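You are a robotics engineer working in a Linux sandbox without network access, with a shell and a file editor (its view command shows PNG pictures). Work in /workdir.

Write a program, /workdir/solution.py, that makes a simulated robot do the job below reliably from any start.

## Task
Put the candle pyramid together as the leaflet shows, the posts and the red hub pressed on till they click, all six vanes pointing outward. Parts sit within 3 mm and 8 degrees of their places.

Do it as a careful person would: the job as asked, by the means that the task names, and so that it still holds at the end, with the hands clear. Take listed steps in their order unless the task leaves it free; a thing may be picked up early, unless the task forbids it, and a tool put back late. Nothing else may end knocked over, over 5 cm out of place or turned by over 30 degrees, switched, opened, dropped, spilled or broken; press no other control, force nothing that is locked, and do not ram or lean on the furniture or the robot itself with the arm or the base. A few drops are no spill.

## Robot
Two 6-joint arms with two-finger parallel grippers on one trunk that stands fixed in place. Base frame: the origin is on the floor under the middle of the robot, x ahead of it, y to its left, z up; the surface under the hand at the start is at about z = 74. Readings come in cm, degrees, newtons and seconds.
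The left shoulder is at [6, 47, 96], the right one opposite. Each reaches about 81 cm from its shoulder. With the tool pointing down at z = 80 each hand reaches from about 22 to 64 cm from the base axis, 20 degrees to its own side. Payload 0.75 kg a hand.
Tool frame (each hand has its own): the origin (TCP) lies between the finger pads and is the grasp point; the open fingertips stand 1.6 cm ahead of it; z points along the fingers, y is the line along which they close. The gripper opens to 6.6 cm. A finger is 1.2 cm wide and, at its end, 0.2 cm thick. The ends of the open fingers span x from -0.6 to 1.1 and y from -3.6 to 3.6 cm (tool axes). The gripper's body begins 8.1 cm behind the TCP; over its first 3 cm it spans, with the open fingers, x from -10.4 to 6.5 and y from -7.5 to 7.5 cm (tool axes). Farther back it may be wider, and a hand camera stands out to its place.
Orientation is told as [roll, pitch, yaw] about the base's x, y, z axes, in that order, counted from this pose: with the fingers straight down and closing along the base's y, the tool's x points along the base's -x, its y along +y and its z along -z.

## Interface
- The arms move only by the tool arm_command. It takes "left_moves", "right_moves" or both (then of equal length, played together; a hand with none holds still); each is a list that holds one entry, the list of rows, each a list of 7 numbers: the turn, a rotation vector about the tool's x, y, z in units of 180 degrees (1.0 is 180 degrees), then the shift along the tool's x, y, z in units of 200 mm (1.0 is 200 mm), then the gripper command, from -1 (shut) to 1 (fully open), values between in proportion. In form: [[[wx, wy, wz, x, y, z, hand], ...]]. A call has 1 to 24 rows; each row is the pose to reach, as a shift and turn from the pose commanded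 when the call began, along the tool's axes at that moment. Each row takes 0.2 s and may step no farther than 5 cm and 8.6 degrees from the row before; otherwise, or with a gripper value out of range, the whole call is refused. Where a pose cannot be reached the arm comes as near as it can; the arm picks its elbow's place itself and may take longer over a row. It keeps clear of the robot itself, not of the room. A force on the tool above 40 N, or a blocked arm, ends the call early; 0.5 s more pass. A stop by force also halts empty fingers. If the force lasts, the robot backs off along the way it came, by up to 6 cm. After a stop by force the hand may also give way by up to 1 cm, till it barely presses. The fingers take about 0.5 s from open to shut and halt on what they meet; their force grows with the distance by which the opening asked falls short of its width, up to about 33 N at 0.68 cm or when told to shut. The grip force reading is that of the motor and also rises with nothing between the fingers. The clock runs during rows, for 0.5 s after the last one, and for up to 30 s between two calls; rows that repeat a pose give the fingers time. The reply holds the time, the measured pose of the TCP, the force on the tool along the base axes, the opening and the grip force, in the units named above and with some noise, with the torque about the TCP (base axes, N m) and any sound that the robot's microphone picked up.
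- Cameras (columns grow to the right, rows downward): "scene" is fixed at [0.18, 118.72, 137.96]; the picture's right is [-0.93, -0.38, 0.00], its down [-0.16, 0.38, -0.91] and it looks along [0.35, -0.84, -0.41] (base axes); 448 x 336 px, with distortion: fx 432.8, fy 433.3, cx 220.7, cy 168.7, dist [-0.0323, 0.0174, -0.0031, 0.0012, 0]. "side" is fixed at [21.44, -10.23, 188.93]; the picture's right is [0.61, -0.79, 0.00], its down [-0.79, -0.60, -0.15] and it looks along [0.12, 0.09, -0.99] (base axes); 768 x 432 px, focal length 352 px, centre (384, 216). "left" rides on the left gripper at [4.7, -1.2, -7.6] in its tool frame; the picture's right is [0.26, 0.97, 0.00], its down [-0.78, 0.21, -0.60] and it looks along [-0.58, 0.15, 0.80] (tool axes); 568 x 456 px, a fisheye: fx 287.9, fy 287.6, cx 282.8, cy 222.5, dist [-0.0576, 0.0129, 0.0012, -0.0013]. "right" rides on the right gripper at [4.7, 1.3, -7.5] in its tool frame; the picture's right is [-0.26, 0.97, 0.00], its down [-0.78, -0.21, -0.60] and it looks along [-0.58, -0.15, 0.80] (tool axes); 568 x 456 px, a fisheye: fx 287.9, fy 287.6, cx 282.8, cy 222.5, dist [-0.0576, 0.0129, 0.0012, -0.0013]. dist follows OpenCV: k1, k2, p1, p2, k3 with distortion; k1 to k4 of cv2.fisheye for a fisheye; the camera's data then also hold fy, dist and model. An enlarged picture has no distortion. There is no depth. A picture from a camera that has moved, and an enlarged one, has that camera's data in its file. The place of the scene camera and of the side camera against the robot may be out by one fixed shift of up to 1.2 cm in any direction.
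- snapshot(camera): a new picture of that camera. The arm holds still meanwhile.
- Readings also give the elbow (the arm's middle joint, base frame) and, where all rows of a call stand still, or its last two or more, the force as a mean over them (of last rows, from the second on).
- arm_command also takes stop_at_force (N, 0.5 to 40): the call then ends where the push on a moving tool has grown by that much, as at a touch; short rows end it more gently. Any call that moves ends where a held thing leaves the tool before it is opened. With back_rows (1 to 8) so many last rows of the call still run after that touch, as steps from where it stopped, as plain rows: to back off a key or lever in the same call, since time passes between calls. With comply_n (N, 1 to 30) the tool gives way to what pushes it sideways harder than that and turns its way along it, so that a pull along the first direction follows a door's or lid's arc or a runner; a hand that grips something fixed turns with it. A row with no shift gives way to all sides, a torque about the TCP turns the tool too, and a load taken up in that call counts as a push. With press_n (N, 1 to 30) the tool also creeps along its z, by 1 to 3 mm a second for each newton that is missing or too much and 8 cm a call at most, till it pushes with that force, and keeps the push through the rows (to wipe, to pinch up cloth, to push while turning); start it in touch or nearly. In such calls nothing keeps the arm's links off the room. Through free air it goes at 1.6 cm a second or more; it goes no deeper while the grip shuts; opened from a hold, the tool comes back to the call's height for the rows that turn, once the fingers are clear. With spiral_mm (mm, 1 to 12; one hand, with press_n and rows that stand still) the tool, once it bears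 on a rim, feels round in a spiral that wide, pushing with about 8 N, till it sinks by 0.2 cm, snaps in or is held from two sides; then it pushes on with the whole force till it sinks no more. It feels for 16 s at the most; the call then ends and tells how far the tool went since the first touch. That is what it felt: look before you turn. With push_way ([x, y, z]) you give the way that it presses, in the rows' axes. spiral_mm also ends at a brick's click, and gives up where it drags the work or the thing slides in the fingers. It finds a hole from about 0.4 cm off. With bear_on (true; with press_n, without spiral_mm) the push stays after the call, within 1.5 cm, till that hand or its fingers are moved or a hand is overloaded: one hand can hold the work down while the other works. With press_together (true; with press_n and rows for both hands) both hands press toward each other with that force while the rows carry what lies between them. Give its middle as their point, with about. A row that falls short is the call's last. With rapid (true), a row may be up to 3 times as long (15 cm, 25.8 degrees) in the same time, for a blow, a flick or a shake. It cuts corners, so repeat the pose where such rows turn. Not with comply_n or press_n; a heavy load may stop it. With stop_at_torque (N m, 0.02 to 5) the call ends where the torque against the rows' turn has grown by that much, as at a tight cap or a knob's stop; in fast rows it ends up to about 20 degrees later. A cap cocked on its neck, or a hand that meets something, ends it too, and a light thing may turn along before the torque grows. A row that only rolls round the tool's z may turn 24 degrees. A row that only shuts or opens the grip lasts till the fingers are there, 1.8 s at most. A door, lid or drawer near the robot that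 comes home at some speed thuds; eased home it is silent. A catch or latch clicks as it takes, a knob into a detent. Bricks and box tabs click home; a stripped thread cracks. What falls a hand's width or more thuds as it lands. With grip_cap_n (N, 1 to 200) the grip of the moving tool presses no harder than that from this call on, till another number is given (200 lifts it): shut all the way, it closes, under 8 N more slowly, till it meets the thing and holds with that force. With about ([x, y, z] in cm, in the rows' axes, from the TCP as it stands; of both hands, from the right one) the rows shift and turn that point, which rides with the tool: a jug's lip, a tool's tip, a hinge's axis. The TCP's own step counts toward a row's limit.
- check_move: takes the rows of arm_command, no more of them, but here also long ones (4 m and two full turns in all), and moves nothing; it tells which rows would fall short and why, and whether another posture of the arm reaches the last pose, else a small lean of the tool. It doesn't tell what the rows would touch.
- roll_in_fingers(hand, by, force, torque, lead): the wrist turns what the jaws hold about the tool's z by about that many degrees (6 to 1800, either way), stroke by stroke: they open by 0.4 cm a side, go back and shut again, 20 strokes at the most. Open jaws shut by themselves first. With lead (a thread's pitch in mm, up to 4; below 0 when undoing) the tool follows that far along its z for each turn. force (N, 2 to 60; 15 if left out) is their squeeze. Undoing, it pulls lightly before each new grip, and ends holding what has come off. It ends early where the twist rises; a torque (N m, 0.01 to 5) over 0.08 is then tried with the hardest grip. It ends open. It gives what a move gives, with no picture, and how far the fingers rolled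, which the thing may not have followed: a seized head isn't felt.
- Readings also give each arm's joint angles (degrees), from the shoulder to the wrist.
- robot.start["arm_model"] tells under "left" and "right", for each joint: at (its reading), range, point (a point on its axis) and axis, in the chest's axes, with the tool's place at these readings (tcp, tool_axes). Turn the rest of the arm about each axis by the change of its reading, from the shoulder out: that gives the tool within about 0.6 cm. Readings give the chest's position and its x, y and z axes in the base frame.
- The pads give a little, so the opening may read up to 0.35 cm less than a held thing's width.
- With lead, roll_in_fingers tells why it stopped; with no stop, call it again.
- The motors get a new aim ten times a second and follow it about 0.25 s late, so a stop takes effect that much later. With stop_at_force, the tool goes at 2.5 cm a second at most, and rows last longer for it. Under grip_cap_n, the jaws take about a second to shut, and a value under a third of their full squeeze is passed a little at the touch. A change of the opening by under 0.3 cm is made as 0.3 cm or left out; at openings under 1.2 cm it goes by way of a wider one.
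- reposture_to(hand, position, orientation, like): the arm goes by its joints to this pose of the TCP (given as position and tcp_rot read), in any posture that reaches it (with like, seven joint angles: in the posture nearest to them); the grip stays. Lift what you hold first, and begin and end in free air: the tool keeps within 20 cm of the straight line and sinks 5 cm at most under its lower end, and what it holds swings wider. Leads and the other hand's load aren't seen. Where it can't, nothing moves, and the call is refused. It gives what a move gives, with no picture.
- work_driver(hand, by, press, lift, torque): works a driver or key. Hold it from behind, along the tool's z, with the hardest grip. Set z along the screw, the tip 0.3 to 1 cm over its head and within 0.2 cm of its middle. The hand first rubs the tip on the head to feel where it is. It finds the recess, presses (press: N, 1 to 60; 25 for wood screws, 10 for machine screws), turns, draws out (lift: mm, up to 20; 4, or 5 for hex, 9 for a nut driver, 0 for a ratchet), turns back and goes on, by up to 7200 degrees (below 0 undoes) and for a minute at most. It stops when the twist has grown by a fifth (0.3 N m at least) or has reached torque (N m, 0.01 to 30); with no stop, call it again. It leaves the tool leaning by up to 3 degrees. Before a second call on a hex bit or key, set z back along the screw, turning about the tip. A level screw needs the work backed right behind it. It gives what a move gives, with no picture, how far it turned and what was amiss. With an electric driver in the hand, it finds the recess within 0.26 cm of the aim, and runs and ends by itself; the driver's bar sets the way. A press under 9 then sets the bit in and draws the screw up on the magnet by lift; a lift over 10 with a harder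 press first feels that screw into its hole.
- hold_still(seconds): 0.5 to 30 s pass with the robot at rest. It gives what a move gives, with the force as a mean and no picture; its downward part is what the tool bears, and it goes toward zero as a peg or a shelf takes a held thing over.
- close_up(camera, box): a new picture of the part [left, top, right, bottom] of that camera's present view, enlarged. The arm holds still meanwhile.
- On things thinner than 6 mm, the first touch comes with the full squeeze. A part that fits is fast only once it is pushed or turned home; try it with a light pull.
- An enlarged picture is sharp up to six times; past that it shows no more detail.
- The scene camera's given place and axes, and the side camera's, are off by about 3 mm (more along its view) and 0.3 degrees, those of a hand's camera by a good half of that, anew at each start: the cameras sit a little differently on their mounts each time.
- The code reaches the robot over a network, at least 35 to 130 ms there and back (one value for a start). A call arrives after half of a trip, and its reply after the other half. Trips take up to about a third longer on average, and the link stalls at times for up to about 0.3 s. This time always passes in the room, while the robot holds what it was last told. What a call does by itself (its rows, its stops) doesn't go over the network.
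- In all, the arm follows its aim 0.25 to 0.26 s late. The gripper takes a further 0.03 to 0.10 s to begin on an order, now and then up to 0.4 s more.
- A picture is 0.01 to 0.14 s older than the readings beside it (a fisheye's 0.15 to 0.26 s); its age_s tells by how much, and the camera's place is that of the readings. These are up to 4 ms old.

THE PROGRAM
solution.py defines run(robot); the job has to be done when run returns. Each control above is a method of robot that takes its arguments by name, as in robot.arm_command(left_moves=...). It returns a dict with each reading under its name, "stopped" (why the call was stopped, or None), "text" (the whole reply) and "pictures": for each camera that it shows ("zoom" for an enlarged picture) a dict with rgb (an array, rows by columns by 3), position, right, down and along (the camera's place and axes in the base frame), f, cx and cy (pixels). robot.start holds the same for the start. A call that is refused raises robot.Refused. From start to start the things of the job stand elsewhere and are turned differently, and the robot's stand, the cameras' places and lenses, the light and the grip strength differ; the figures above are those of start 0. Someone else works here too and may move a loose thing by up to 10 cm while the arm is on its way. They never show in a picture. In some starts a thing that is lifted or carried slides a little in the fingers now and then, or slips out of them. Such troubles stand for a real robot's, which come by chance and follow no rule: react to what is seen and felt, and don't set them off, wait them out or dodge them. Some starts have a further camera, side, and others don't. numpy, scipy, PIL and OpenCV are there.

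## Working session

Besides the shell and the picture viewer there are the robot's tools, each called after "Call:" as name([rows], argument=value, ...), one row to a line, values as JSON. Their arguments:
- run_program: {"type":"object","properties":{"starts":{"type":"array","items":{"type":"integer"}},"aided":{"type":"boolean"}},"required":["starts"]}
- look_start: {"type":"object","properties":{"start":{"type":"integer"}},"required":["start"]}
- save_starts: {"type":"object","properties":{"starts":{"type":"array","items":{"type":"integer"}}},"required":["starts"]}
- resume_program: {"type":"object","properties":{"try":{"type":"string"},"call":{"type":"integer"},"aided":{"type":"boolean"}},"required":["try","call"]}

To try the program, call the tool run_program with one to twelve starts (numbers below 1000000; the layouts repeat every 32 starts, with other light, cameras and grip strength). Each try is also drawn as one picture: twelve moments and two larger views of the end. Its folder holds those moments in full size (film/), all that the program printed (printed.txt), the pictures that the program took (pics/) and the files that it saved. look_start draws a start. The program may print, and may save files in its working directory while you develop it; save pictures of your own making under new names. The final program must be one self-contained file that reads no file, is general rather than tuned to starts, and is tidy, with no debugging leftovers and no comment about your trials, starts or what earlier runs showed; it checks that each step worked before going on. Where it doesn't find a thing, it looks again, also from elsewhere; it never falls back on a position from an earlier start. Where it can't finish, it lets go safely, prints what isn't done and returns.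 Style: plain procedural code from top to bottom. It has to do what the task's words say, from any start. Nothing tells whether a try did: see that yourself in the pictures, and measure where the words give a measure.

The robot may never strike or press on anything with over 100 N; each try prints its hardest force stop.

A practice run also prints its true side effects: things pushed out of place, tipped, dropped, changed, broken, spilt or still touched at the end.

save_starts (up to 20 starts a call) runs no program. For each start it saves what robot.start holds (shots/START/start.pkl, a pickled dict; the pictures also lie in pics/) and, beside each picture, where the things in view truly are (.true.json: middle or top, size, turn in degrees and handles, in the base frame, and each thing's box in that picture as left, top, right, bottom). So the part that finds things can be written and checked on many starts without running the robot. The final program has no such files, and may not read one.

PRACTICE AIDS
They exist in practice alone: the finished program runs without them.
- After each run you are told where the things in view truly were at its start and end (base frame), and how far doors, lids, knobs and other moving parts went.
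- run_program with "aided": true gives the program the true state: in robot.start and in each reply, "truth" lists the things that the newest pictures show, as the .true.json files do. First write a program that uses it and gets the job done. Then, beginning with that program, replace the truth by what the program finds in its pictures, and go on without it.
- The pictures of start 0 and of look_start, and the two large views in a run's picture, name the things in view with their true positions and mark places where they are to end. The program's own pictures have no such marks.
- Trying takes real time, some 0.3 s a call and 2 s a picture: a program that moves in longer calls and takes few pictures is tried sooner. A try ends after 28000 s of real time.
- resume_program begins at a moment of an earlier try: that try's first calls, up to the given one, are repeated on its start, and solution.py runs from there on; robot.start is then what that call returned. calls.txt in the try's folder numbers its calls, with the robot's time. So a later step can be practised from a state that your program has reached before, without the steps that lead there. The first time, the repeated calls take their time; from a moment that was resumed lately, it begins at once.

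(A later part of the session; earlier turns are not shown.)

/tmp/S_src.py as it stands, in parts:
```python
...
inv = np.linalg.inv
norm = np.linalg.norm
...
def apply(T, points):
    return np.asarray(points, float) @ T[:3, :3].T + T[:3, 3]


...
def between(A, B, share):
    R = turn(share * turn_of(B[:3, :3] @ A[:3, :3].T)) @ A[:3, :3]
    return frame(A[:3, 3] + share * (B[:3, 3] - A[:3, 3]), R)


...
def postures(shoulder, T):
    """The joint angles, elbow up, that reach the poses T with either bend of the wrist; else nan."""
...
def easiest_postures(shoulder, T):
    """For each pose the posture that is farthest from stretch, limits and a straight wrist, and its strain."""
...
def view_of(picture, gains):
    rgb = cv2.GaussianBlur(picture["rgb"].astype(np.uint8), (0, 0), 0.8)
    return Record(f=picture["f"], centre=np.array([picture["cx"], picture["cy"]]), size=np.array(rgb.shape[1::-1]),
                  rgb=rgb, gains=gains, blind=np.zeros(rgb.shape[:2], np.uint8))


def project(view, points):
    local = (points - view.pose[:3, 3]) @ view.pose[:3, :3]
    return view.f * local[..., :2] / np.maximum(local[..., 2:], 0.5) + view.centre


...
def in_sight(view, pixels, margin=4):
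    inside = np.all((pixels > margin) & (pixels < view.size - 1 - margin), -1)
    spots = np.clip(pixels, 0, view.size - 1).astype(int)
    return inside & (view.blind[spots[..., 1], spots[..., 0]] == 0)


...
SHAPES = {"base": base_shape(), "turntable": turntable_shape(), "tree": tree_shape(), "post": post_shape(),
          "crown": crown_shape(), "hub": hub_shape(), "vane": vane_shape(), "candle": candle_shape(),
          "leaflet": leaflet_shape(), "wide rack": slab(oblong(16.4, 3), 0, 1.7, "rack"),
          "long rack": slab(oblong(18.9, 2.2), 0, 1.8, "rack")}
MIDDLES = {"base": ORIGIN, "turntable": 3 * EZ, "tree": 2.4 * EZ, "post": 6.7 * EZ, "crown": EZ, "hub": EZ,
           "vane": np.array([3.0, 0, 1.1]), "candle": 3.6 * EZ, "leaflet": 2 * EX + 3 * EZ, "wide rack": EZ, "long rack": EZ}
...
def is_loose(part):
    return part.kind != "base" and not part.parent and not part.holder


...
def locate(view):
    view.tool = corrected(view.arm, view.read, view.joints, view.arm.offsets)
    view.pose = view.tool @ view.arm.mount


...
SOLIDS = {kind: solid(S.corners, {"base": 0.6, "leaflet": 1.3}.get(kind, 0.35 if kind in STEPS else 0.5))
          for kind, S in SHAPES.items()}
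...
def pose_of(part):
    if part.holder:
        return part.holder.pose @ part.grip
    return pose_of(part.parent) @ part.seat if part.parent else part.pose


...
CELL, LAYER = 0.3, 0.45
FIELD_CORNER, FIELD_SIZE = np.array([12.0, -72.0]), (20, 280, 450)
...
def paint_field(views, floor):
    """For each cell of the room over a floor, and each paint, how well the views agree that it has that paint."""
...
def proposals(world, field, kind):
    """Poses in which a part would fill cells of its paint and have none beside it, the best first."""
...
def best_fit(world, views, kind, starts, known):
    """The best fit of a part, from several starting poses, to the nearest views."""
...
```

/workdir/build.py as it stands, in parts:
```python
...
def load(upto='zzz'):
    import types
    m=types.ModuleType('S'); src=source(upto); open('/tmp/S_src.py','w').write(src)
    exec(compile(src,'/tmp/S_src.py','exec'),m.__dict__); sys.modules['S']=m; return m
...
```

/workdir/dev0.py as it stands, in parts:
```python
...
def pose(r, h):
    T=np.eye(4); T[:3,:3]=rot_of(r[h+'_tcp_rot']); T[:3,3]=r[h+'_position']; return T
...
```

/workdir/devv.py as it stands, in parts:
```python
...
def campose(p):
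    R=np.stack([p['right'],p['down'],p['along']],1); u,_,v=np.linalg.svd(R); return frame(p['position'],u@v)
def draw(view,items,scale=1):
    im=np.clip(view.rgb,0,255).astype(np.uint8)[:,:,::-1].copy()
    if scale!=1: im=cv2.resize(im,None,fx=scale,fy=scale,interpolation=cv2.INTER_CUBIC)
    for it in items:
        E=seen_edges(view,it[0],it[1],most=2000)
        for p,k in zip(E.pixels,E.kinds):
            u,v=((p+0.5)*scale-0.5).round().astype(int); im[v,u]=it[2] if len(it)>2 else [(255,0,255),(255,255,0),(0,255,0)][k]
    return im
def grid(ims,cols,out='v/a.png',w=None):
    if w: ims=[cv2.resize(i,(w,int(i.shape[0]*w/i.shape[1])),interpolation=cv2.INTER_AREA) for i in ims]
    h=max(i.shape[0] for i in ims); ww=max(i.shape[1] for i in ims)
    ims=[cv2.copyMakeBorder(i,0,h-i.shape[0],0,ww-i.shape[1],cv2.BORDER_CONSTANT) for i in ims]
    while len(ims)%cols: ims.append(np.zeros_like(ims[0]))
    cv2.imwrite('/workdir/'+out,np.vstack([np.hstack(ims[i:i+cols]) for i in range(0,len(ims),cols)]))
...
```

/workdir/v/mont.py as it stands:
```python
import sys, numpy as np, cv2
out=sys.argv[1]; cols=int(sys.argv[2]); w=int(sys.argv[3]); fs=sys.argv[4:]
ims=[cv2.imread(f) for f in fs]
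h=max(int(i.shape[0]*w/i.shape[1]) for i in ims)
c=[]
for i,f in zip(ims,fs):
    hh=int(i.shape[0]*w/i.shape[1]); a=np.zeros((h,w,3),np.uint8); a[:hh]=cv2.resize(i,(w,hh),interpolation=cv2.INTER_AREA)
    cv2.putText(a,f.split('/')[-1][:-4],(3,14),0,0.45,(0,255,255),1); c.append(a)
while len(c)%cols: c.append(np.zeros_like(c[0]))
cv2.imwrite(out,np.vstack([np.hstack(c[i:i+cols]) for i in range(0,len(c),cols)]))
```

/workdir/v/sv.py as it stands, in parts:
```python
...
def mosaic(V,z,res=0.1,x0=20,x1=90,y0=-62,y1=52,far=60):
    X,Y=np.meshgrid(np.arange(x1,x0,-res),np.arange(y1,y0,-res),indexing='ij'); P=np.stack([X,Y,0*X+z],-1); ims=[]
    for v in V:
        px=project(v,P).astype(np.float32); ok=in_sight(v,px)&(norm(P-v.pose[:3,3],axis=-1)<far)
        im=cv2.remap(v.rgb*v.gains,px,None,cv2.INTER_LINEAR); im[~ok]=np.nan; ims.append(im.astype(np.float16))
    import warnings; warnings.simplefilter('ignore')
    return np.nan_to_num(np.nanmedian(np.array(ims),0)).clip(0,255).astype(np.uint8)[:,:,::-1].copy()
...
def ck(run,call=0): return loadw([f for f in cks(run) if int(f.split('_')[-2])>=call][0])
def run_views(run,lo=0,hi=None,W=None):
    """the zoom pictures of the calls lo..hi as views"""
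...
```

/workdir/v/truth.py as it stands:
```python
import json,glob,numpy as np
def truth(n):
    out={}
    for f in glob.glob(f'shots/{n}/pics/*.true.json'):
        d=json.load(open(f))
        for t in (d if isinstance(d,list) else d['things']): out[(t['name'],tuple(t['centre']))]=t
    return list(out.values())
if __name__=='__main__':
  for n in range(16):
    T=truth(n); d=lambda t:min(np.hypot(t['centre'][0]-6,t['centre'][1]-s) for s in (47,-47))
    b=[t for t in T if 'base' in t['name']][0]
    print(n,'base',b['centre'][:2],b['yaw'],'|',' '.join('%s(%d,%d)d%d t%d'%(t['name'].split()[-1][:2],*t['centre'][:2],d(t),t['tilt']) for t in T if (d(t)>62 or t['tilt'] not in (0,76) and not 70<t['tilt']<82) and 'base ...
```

View /workdir/v/a.png

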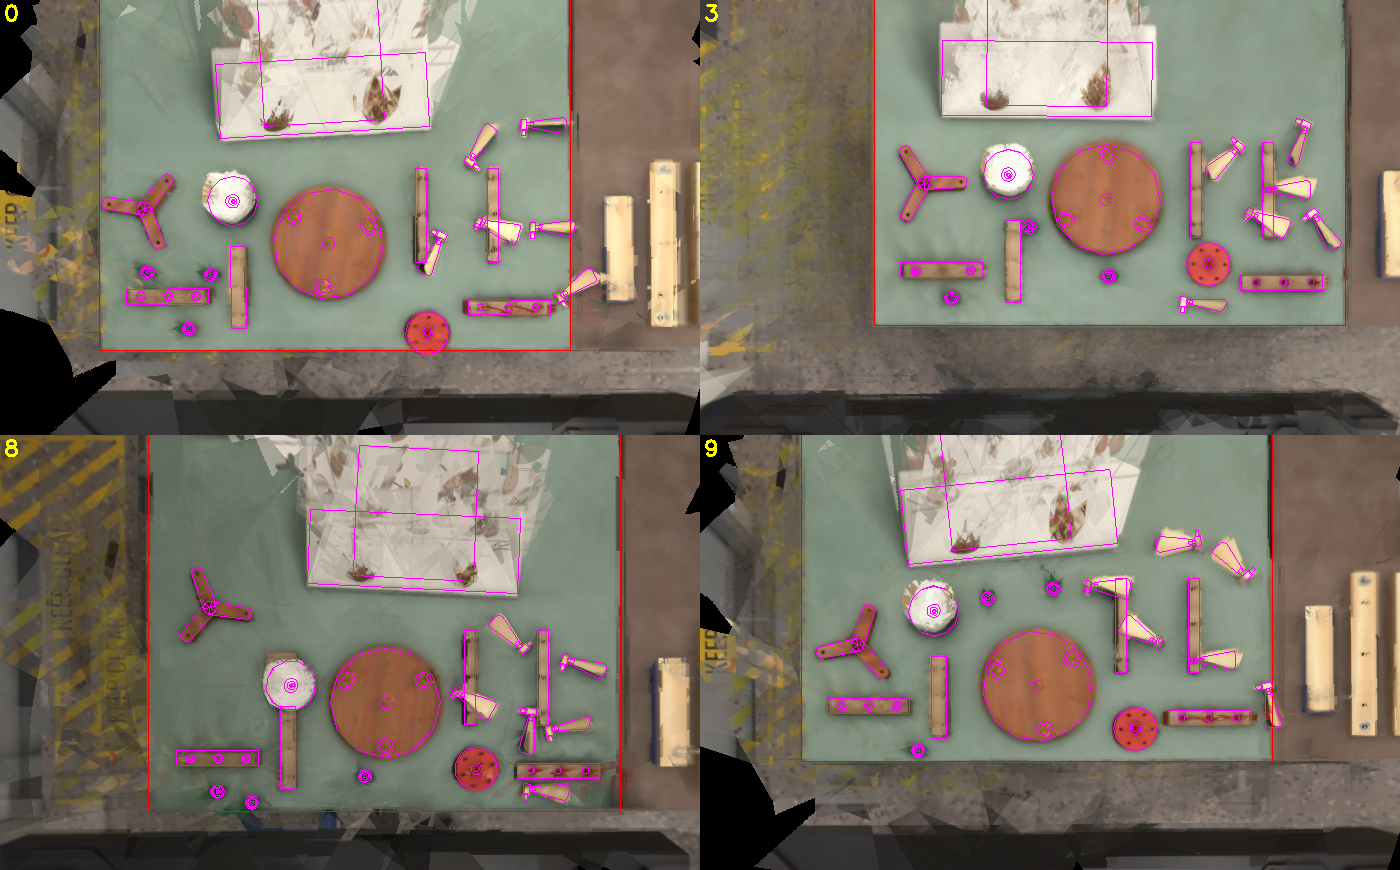

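```bash
cd /workdir; grep -v ' fit \| seat \| amiss \| push ' runs/031_start3/log.txt | grep -v ' : ' | cut -c1-150 | head -90; cat v/t4.py
```

```text
[75 126s] tune_by_base [ 55.05 -11.18  76.34] table 73.94 [ 1.23 -0.04 -0.2  -2.99  1.2   1.19 -0.47 -0.26  0.36  1.31 -0.87 -4.06] (10s)
[75 126s] take_stock False views 34 leaf wide wide wide long long turn tree tree tree post post crow hub vane vane vane vane vane vane cand cand cand 
[124 236s] take_stock False views 58 leaf wide wide wide long long turn tree tree tree post post crow hub vane vane vane vane vane vane cand cand cand
[174 341s] take_stock False views 82 leaf wide wide wide long long turn tree tree tree post post crow hub vane vane vane vane vane vane cand cand cand
[174 341s] surveyed; MB 354
[185 374s] swing base -40 True (34s)
[197 393s] swing base -20 True (24s)
[197 393s] next_way == turntable cost 2.2 pick by 0 left tilt 84 w0.5/0.5 at [60.  8.] (0s)
[206 408s] pick turntable True open [0.13, 6.6] clicks 0 (19s)
[207 408s] next_way == turntable cost 0.4 place by 0 tilt 82 (0s)
[229 439s] sits_well turntable True (2s)
[229 439s] place turntable True open [1.72, 6.6] clicks 0 (42s)
[229 439s] next_way == tree cost 0.7 pick by 0 right tilt 55 w2.3/2.3 at [ 40. -12.] (2s)
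[242 461s] pick tree True open [1.72, 2.21] clicks 0 (22s)
[243 461s] next_way == tree cost 0.4 place by 0 tilt 57 (0s)
[261 487s] sits_well tree True (2s)
[261 487s] place tree True open [6.6, 3.59] clicks 0 (42s)
[261 487s] next_way == tree cost 1.3 pick by 0 right tilt 35 w2.3/2.3 at [50.  4.] (1s)
[271 508s] pick tree True open [6.6, 2.16] clicks 0 (23s)
[272 508s] next_way == tree cost 0.3 place by 0 tilt 34 (0s)
[292 534s] sits_well tree True (2s)
[292 534s] place tree True open [6.6, 3.56] clicks 0 (52s)
[292 534s] next_way == tree cost 3.5 pick by 0 left tilt 56 w1.7/1.7 at [35. 20.] (0s)
[302 551s] pick tree True open [1.56, 3.56] clicks 0 (22s)
[303 551s] next_way == tree cost 2.9 place by 0 tilt 58 (0s)
[326 589s] sits_well tree True (1s)
[326 589s] place tree True open [2.94, 6.55] clicks 0 (62s)
[326 589s] next_way == post cost 6.8 pick by 0 left tilt 55 w1.8/1.8 at [41. 27.] (22s)
[337 622s] pick post True open [1.61, 6.55] clicks 0 (29s)
[338 622s] next_way == post cost 11.6 pass by 0 w1.6 (1s)
[352 651s] hand_over post True open [3.02, 1.22] clicks 0 (39s)
[353 651s] next_way == post cost 9.6 pass by 0 w1.8 (2s)
[367 684s] hand_over post True open [1.64, 2.6] clicks 0 (43s)
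[368 684s] next_way == post cost 4.2 place by 0 tilt 55 (0s)
[388 712s]     arm_command STOP=None ['heard: snap']
[391 720s] place post 1 open [3.04, 6.6] clicks 1 (61s)
[391 720s] next_way == post cost 3.3 pick by 0 right tilt 75 w1.6/1.6 at [41. 16.] (0s)
[402 743s] pick post True open [3.04, 1.12] clicks 1 (27s)
[403 743s] next_way == post cost 1.5 place by 0 tilt 76 (0s)
[421 770s]     arm_command STOP=None ['heard: snap']
[424 777s] place post 1 open [6.6, 2.52] clicks 2 (59s)
[474 866s] take_stock True views 20  (5s)
[474 866s] look_for_lost parts 25 (143s)
[474 866s] next_way == post cost 1.8 pick by 0 left tilt 34 w1.6/1.6 at [41. 21.] (0s)
[477 886s] pick post False open [3.59, 6.6] clicks 2 (22s)
[485 902s] take_stock True views 4  (2s)
[485 902s] look_for_lost parts 25 (28s)
[485 902s] next_way == post cost 9.2 pick by 0 left tilt 30 w1.1/1.6 at [50.  9.] (8s)
[490 919s] pick post False open [3.09, 6.6] clicks 2 (23s)
[506 942s] take_stock True views 4  (2s)
[506 942s] look_for_lost parts 25 (46s)
[506 942s] next_way == post cost 1.4 pick by 0 right tilt 47 w1.6/1.6 at [ 35. -29.] (0s)
[509 957s] pick post False open [6.6, 3.59] clicks 2 (16s)
[517 972s] take_stock True views 4  (1s)
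[517 972s] look_for_lost parts 25 (29s)
[517 972s] next_way == post cost 7.3 pick by 0 left tilt 83 w1.8/1.8 at [61. -4.] (2s)
[524 986s] pick post False open [3.8, 6.6] clicks 2 (21s)
[524 986s] next_way == post cost 5.4 pick by 0 right tilt 46 w1.8/1.8 at [60. -6.] (1s)
[535 1009s]     arm_command STOP=None ['heard: pop']
[535 1009s] pick post True open [3.8, 1.64] clicks 1 (31s)
[536 1009s] next_way == post cost 2.6 place by 0 tilt 45 (0s)
[553 1034s]     arm_command STOP=None ['heard: snap']
[556 1041s] place post 1 open [6.6, 3.04] clicks 2 (64s)
[575 1071s] press_again missing 1 (56s)
[577 1076s] press_again missing 1 (8s)
[595 1113s] sits_well post False (23s)
[595 1113s] take_stock True views 4  (1s)
[595 1113s] look_for_lost parts 25 (56s)
[595 1113s] next_way == post cost 17.6 pick by 0 right tilt 16 w0.7/1.6 at [ 49. -28.] (20s)
[599 1141s] pick post False open [6.6, 2.7] clicks 2 (28s)
[608 1161s] take_stock True views 4  (1s)
[608 1161s] look_for_lost parts 25 (26s)
[608 1161s] next_way == post cost 6.1 pick by 0 right tilt 44 w1.8/1.8 at [51. -5.] (16s)
[611 1184s] pick post False open [6.6, 3.8] clicks 2 (17s)
[622 1200s] take_stock True views 4  (1s)
[622 1200s] look_for_lost parts 25 (28s)
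[622 1200s] next_way == post cost 7.1 pick by 0 right tilt 36 w1.8/1.8 at [40. 23.] (3s)
[626 1218s] pick post False open [6.6, 3.8] clicks 2 (18s)
[635 1240s] take_stock True views 4  (1s)
[635 1240s] look_for_lost parts 25 (27s)
[635 1240s] next_way == post cost 19.1 pick by 0 left tilt 48 w1.8/1.8 at [82. 17.] (7s)
[637 1252s] pick post False open [3.8, 3.8] clicks 2 (13s)
[645 1269s] take_stock False views 4 leaf wide wide wide long long post? crow hub vane vane vane vane vane vane cand cand cand (1s)
[670 1312s] take_stock False views 16 leaf wide wide wide long long post? crow hub vane vane vane vane vane vane cand cand cand (4s)
[724 1407s] take_stock False views 36 leaf wide wide wide long long post? crow hub vane vane vane vane vane vane cand cand cand (7s)
[724 1407s] look_for_lost parts 24 (232s)
[770 1503s] take_stock False views 20 leaf wide wide wide long long crow hub vane vane vane vane vane vane cand cand cand (6s)
[770 1503s] look_for_lost parts 24 (133s)
from sv import *
import w0
def show(W,V,res=0.12):
    m=mosaic(V,75.6,res)
    for p in W.parts:
        P=apply(pose_of(p),SHAPES[p.kind].edges[:,:3]); 
        for x,y,z in P:
            if 20<x<89.8 and -61.8<y<52: m[int((90-x)/res),int((52-y)/res)]=(255,0,255) if p.kind in STEPS else (255,255,0)
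    return m
if __name__=='__main__':
  ims=[]
  for n in map(int,sys.argv[1:]):
    W,V=calibrated(n); W.parts=[new_part('base',W.base)]; t=time.time(); F=paint_field(V,W.table); W.mat=mat_of(F); print(n,'field %.1f'%(time.time()-t)); O=w0.offline(n); sh=W.base[:3,3]-O.parts[0].pose[:3,3]
    for kind in LYING:
        t=time.time(); gs=find(W,V,F,kind,LYING[kind][0]); W.parts+=[new_part(kind,g.pose) for g in gs]; txt=''
        for g in gs:
            o=[p for p in O.parts if p.kind==kind and kind!='hub']; txt+=' %.2f'%g.score
            if o:
                p=min(o,key=lambda p:norm(apply(p.pose,MIDDLES[kind])+sh-apply(g.pose,MIDDLES[kind]))); txt+='(%.1f,%d)'%(norm(apply(p.pose,MIDDLES[kind])+sh-apply(g.pose,MIDDLES[kind])),angle(p.pose[:3,2],g.pose[:3,2]))
        print('  ',kind,'MISSING'*(len(gs)<LYING[kind][0]),txt,'%.1fs'%(time.time()-t))
    ims.append(show(W,V))
  grid(ims,2)
```

```bash
cd /workdir; v/L 031_start3 474 490; cat > v/t12.py <<'E'
from sv import *
W,V=run_views('031_start3',0,75)
posts=[p for p in W.parts if p.kind=='post']; print([p.pose[:3,3] for p in posts])
T=between(posts[0].pose,posts[1].pose,0.5); F=paint_field(V,W.table)
P=proposals(W,F,'post'); print(len(P)); d=norm(P[:,:2,3]-T[:2,3],axis=1); print(np.flatnonzero(d<1.5)[:10])
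g=best_fit(W,V,'post',[T],W.parts); print(g.score,g.count,g.pose[:3,3],g.pose[:3,2])
for p in posts:
    g=best_fit(W,V,'post',[p.pose],[q for q in W.parts if q is not p]); print(g.score,g.count,g.pose[:3,3],g.pose[:3,2])
c=((T[:2,3]-FIELD_CORNER)/CELL).round().astype(int); print(F[0,:,c[0],c[1]])
spot=apply(T,MIDDLES['post']); vs=sorted([v for v in V if in_sight(v,project(v,spot))],key=lambda v:norm(v.pose[:3,3]-spot))[:8]
ims=[]
for v in vs:
    im=draw(v,[(SHAPES['post'],T)]); u,w=project(v,spot).astype(int); ims.append(im[max(w-130,0):w+130,max(u-130,0):u+130])
grid(ims,4,w=340)
E
./py v/t12.py
```

```text
[474 866s]   d65 fit base r 0.66 n2732 turn [ 0.  -0.1 -1.2] shift [ 0.04 -0.24 -0.05] 0.8s
[474 866s]   d66 fit turntable r 0.68 n2499 turn [   0.5   -0.7 -119.1] shift [ 0.02 -0.01 -0.06] 4.3s
[474 866s]   d67 fit tree r 0.67 n582 turn [-0.6 -0.6  0. ] shift [-0.03  0.01 -0.09] 0.1s
[474 866s]   d68 fit tree r 0.68 n490 turn [-1.1 -1.1  0. ] shift [-0.02  0.01 -0.09] 0.1s
[474 866s]   d69 fit tree r 0.68 n426 turn [ 0.1 -1.1 -0.1] shift [-0.01  0.04 -0.08] 0.1s
[474 866s]   d70 fit post r 0.59 n1168 turn [ 0.3 -0.4 -0. ] shift [-0.09  0.    0.05] 0.2s
[474 866s]   d71 fit post r 0.67 n1000 turn [ 0.4 -0.2 -0. ] shift [-0.08 -0.02  0.05] 0.2s
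[474 866s]   d72 fit crown l 0.76 n2825 turn [ 0.5 -0.4  0.3] shift [0.03 0.03 0.01] 0.3s
[474 866s]   d73 fit hub r 0.66 n1854 turn [-0.5 -0.1 -0. ] shift [-0.02  0.    0.  ] 0.3s
[474 866s]   d74 fit vane r 0.78 n1083 turn [ 0.2 -0.   0.2] shift [ 0.02 -0.02 -0.04] 0.1s
[474 866s]   d75 fit vane r 0.71 n1173 turn [0.5 0.9 0.5] shift [ 0.   -0.11 -0.  ] 0.2s
[474 866s]   d76 fit vane r 0.74 n1081 turn [-0.3  1.8 -0.2] shift [ 0.02 -0.01 -0.01] 0.1s
[474 866s]   d77 fit vane r 0.72 n1170 turn [-0.5 -1.1  0.6] shift [ 0.01 -0.    0.01] 0.1s
[474 866s]   d78 fit vane l 0.68 n1108 turn [ 0.1  0.4 -0.1] shift [ 0.03 -0.   -0.02] 0.1s
[474 866s]   d79 fit vane l 0.59 n999 turn [-0.1 -2.3 -2.3] shift [ 0.09 -0.15 -0.15] 0.2s
[474 866s]   d80 fit candle l 0.84 n349 turn [-0.3 -0.2 -0. ] shift [ 0.01 -0.23  0.15] 0.1s
[474 866s]   d81 fit candle l 0.77 n339 turn [-0.5  0.4 -0. ] shift [ 0.01 -0.25  0.27] 0.1s
[474 866s]   d82 fit candle l 0.75 n351 turn [ 0.1  0.  -0. ] shift [ 0.01 -0.17  0.36] 0.1s
[474 866s] take_stock True views 20  (5s)
[474 866s] look_for_lost parts 25 (143s)
[474 866s] next_way == post cost 1.8 pick by 0 left tilt 34 w1.6/1.6 at [41. 21.] (0s)
[477 886s]   d83 fit post l 0.14 n207 turn [ 0.4  0.9 -0. ] shift [-0.47  0.53  0.01] 0.4s
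[477 886s] pick post False open [3.59, 6.6] clicks 2 (22s)
[485 902s]   d84 fit post l 0.30 n807 turn [-5.  -0.6  0.1] shift [-0.63  0.86  0.17] 0.2s
[485 902s]   d85 fit crown l 0.81 n1722 turn [-0.5  0.2 -0.4] shift [-0.13 -0.    0.05] 0.2s
[485 902s] take_stock True views 4  (2s)
[485 902s] look_for_lost parts 25 (28s)
[485 902s] next_way == post cost 9.2 pick by 0 left tilt 30 w1.1/1.6 at [50.  9.] (8s)
[490 919s]   d86 fit post l 0.19 n107 turn [ 0.   0.  -0.3] shift [ 0.01 -0.2   0.01] 0.1s
[490 919s] pick post False open [3.09, 6.6] clicks 2 (23s)
[array([40.95, 15.83, 75.73]), array([40.82, 26.88, 75.89])]
3267
[26 28 29 31 32 36 38 40 44 47]
0.45031513148942054 1426 [40.93 21.31 75.8 ] [-0.01 -0.    1.  ]
0.4621622719570653 1673 [40.94 15.82 75.74] [-0.   -0.01  1.  ]
0.45935369708988827 1559 [40.81 26.87 75.87] [-0.   -0.01  1.  ]
[0.27 0.27 0.4  0.36 0.34 0.61 0.76 0.84 0.87 0.92 0.92 0.91 0.89 0.9  0.88 0.88 0.87 0.88 0.82 0.83]
```

View /workdir/v/a.png

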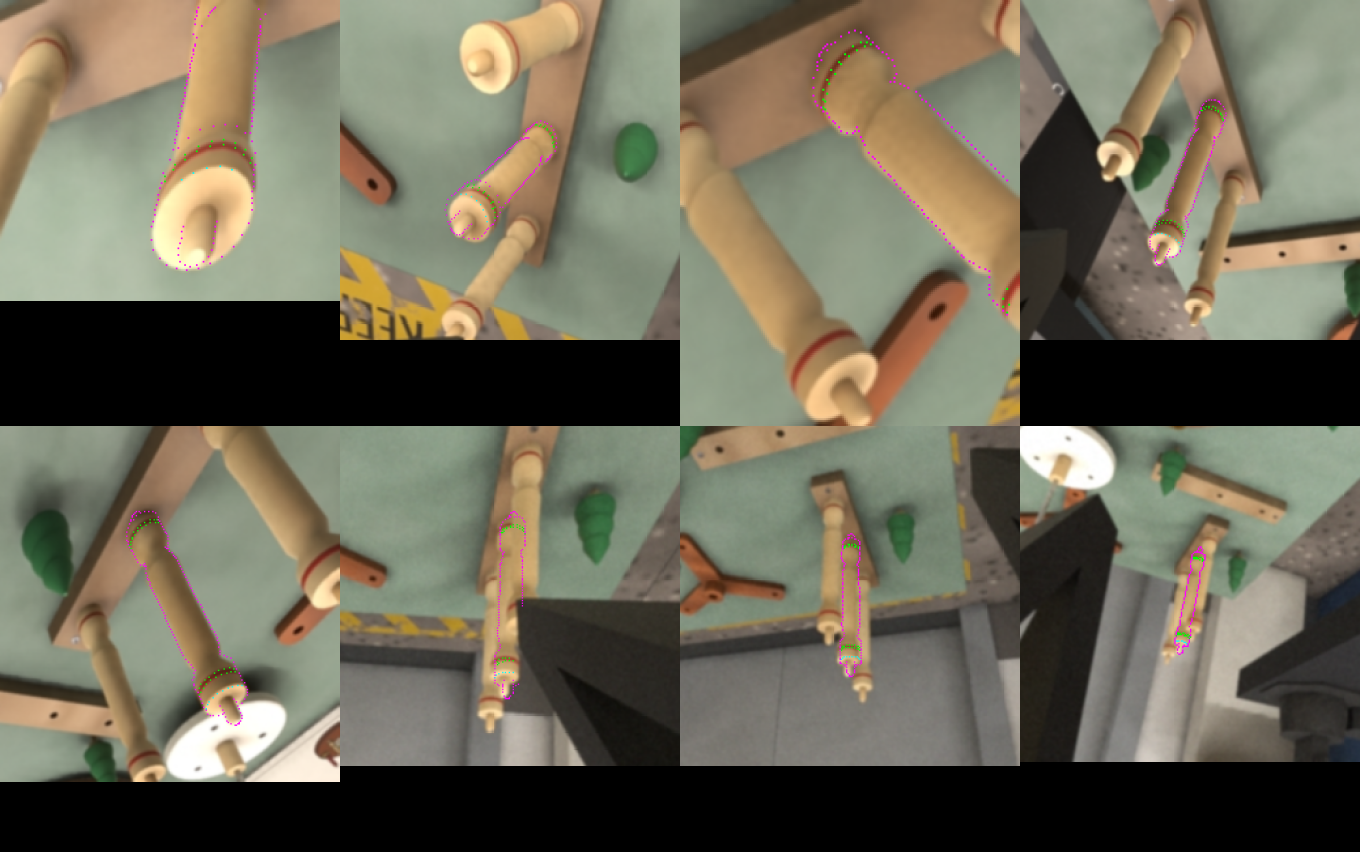

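```bash
cd /workdir; python3 v/mont.py v/b.png 4 340 $(ls runs/031_start3/d08[3-9]_*.jpg runs/031_start3/d09[0-4]_*.jpg)
```

```text
(no output)
```

View /workdir/v/b.png

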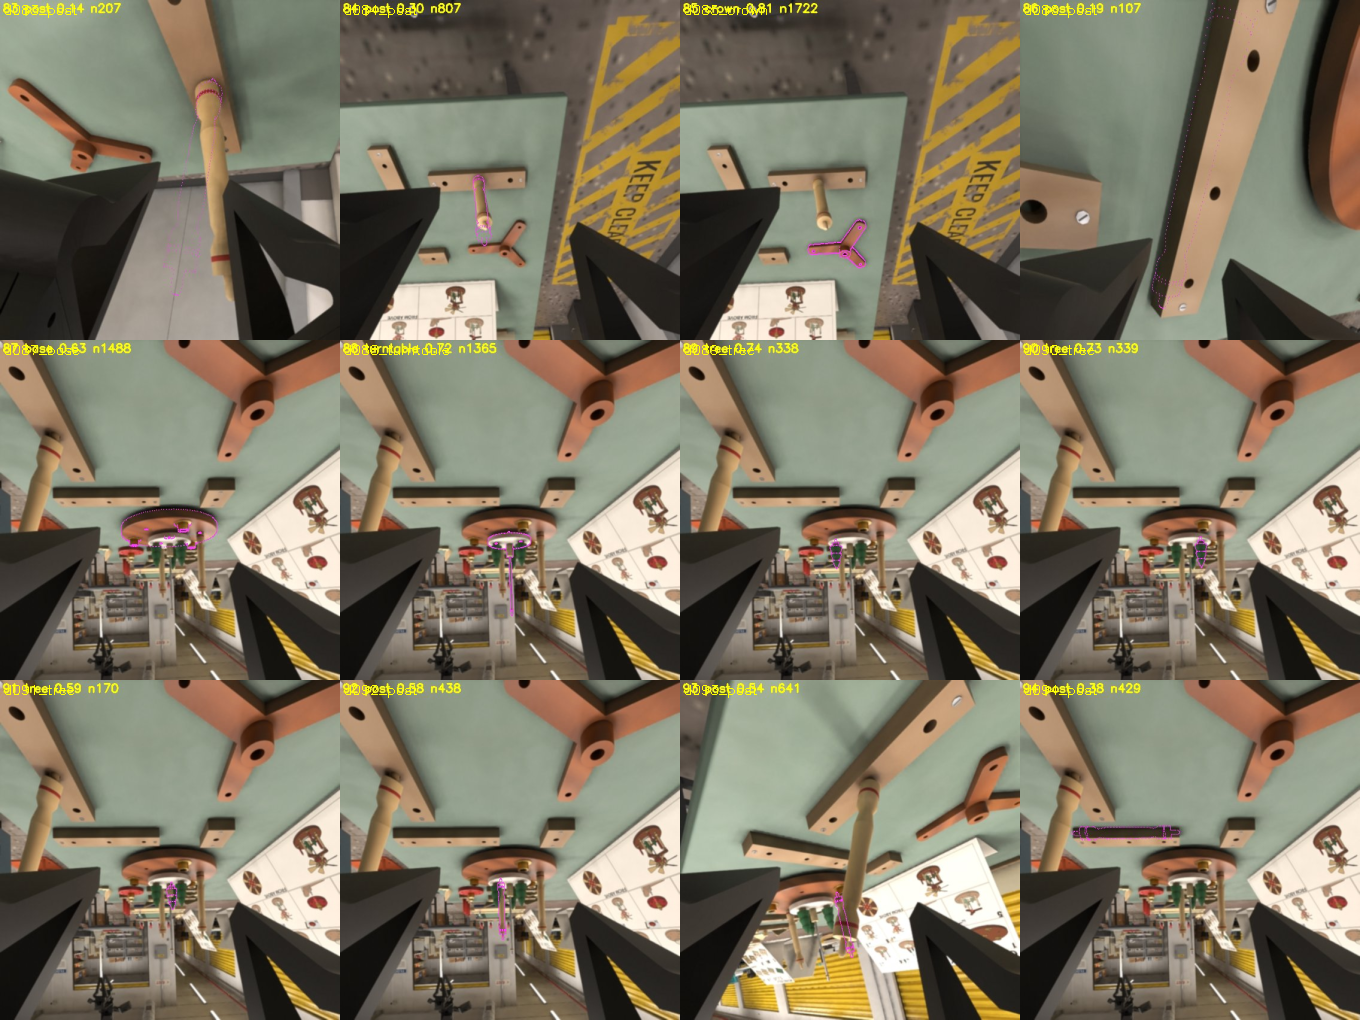

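```bash
cd /workdir; cat > v/t12.py <<'E'
from sv import *
W=ck('031_start3',474)
for c in (474,477,485):
    W=ck('031_start3',c); print(c,[(p.pose[:3,3].round(1),p.pose[:3,2].round(2)) for p in W.parts if p.kind=='post' and is_loose(p)])
E
./py v/t12.py; ls runs/031_start3/ck_4*; python3 v/mont.py v/b.png 3 450 $(ls runs/031_start3/pics/*_zoom.png | sed -n '128,200p' | head -0) $(python3 - <<'E'
import glob,os
d='/workdir/runs/031_start3'
calls=[int(l.split()[0]) for l in open(d+'/calls.txt') if 'close_up' in l]
fs=sorted(glob.glob(d+'/pics/*_zoom.png'),key=lambda f:int(os.path.basename(f).split('_')[0]))
print(' '.join(f for c,f in zip(calls,fs) if 427<=c<=436 or 477<=c<=483))
E
)
```

```text
474 [(array([41.1, 21.3, 75.7]), array([0.01, 0.01, 1.  ]))]
477 [(array([41.1, 21.3, 75.7]), array([0.01, 0.01, 1.  ]))]
485 [(array([49.6,  8.7, 74.9]), array([-1.  , -0.01, -0.01]))]
runs/031_start3/ck_402_743.3.pkl
runs/031_start3/ck_424_777.4.pkl
runs/031_start3/ck_474_865.5.pkl
runs/031_start3/ck_477_886.4.pkl
runs/031_start3/ck_485_901.8.pkl
runs/031_start3/ck_490_919.1.pkl
```

View /workdir/v/b.png

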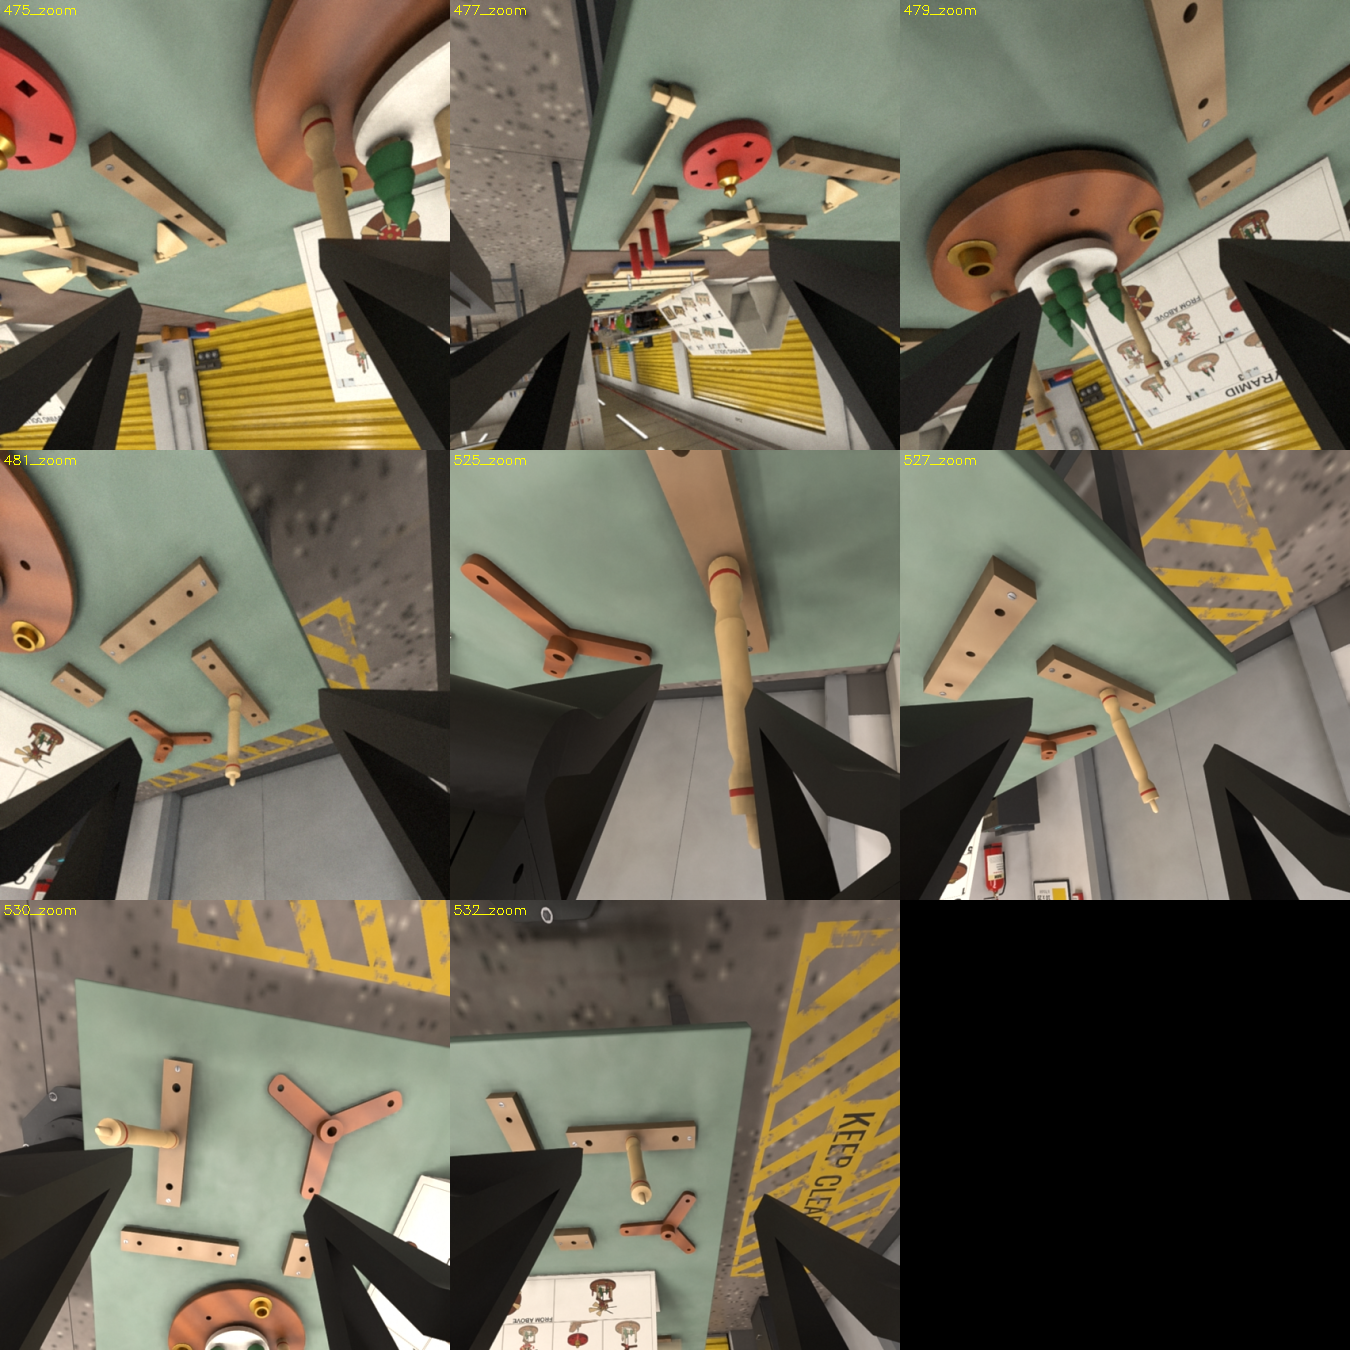

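```bash
cd /workdir; cat > v/t12.py <<'E'
from sv import *
import json
def views(run,lo,hi,side,W):
    d=f'/workdir/runs/{run}'; calls=[int(l.split()[0]) for l in open(d+'/calls.txt') if 'close_up' in l]
    fs=sorted(glob.glob(d+'/pics/*_zoom.png'),key=lambda f:int(os.path.basename(f).split('_')[0])); V=[]; a=W.arms[side]
    for c,fn in zip(calls,fs):
        if lo<=c<=hi:
            p=json.load(open(fn[:-3]+'json')); C=campose(p); q=easiest_postures(a.shoulder,C@inv(a.given_mount))[0]
            v=view_of(dict(p,rgb=np.array(Image.open(fn).convert('RGB'))),a.gains); v.arm,v.joints,v.opening,v.read,v.call=a,q,6.6,C@inv(a.given_mount),c
            locate(v); V.append(v); print(c,q,postures(a.shoulder,C@inv(a.given_mount)).round())
    return V
if __name__=='__main__':
    W=ck('031_start3',477); V=views('031_start3',477,485,'left',W); print(W.arms['left'].q,W.arms['left'].offsets)
    p=[p for p in W.parts if p.kind=='post' and is_loose(p)][0]; ims=[]
    for v in V:
        ims.append(draw(v,[(SHAPES[q.kind],pose_of(q)) for q in W.parts if q.kind in ('post','wide rack','crown')]))
    grid(ims,3,w=460)
E
./py v/t12.py
```

```text
477 [ -54.99   31.25   90.67   36.45   73.17 -124.82] [[ -55.   31.   91.   36.   73. -125.]
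 [ -55.   31.   91. -144.  -73.   55.]]
479 [ -77.03   45.61   58.93   33.91  104.02 -105.98] [[ -77.   46.   59.   34.  104. -106.]
 [ -77.   46.   59. -146. -104.   74.]]
481 [-35.68  28.7   58.6   11.5   99.51  61.53] [[ -36.   29.   59.   11.  100.   62.]
 [ -36.   29.   59. -169. -100. -118.]]
483 [-52.14 -13.19 113.06  14.2   73.18 -37.67] [[ -52.  -13.  113.   14.   73.  -38.]
 [ -52.  -13.  113. -166.  -73.  142.]]
485 [  6.06  -5.95 142.49 -52.14  48.   115.6 ] [[  6.  -6. 142. -52.  48. 116.]
 [  6.  -6. 142. 128. -48. -64.]]
[ -53.88   31.33   90.43   33.38   74.33 -123.81] [ 1.23 -0.04 -0.2  -2.99  1.2   1.19]
```

View /workdir/v/a.png

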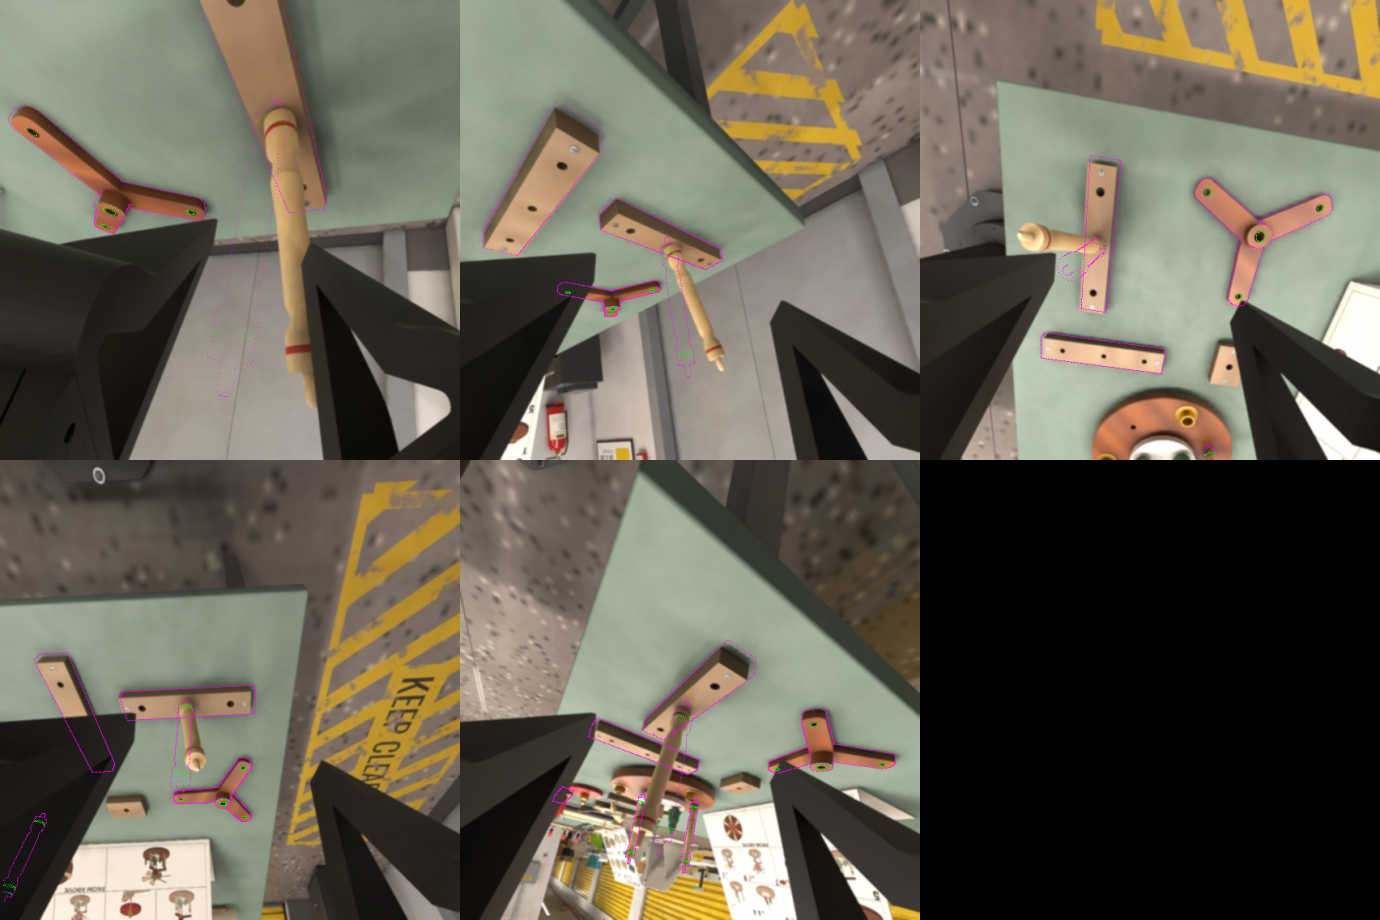

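```bash
cd /workdir; cat > v/t13.py <<'E'
from sv import *
ims=[]
for n in map(int,sys.argv[1:]):
    W,V=run_views(f'031_start{n}'); V=V[:34]; F=paint_field(V,W.table); t=time.time()
    wood=F[0]+F[1]
    cells=np.argwhere(wood>0.75); pts=np.c_[FIELD_CORNER+CELL*cells[:,1:],W.table+LAYER*cells[:,0]]
    known=np.vstack([apply(pose_of(p),SOLIDS[p.kind].cloud) for p in W.parts])
    d=cKDTree(known).query(pts)[0]; keep=(d>1.1)&(cells[:,0]>1)
    H=np.zeros(FIELD_SIZE[1:]); np.maximum.at(H,(cells[keep,1],cells[keep,2]),cells[keep,0]*LAYER)
    im=mosaic(V,W.table+1,0.3,12,96,-72,63,80)[:280,:450].copy(); H=H[::-1,::-1]
    col=cv2.applyColorMap((H*28).astype(np.uint8),cv2.COLORMAP_JET); im[H>0]=col[H>0]; ims.append(im); print(n,keep.sum(),time.time()-t)
grid(ims,3)
E
./py v/t13.py 0 1 2 3 4 5 6 7 8 9 10 11
```

```text
0 117834 1.472289800643921
1 119458 1.526825189590454
2 113072 1.3198444843292236
3 122678 1.3247332572937012
4 102174 1.1548147201538086
5 126332 1.3780837059020996
6 142678 1.4046025276184082
7 125139 1.3691513538360596
8 100001 1.4367809295654297
9 130983 1.4238083362579346
10 139493 1.7029485702514648
11 119542 1.5752110481262207
```

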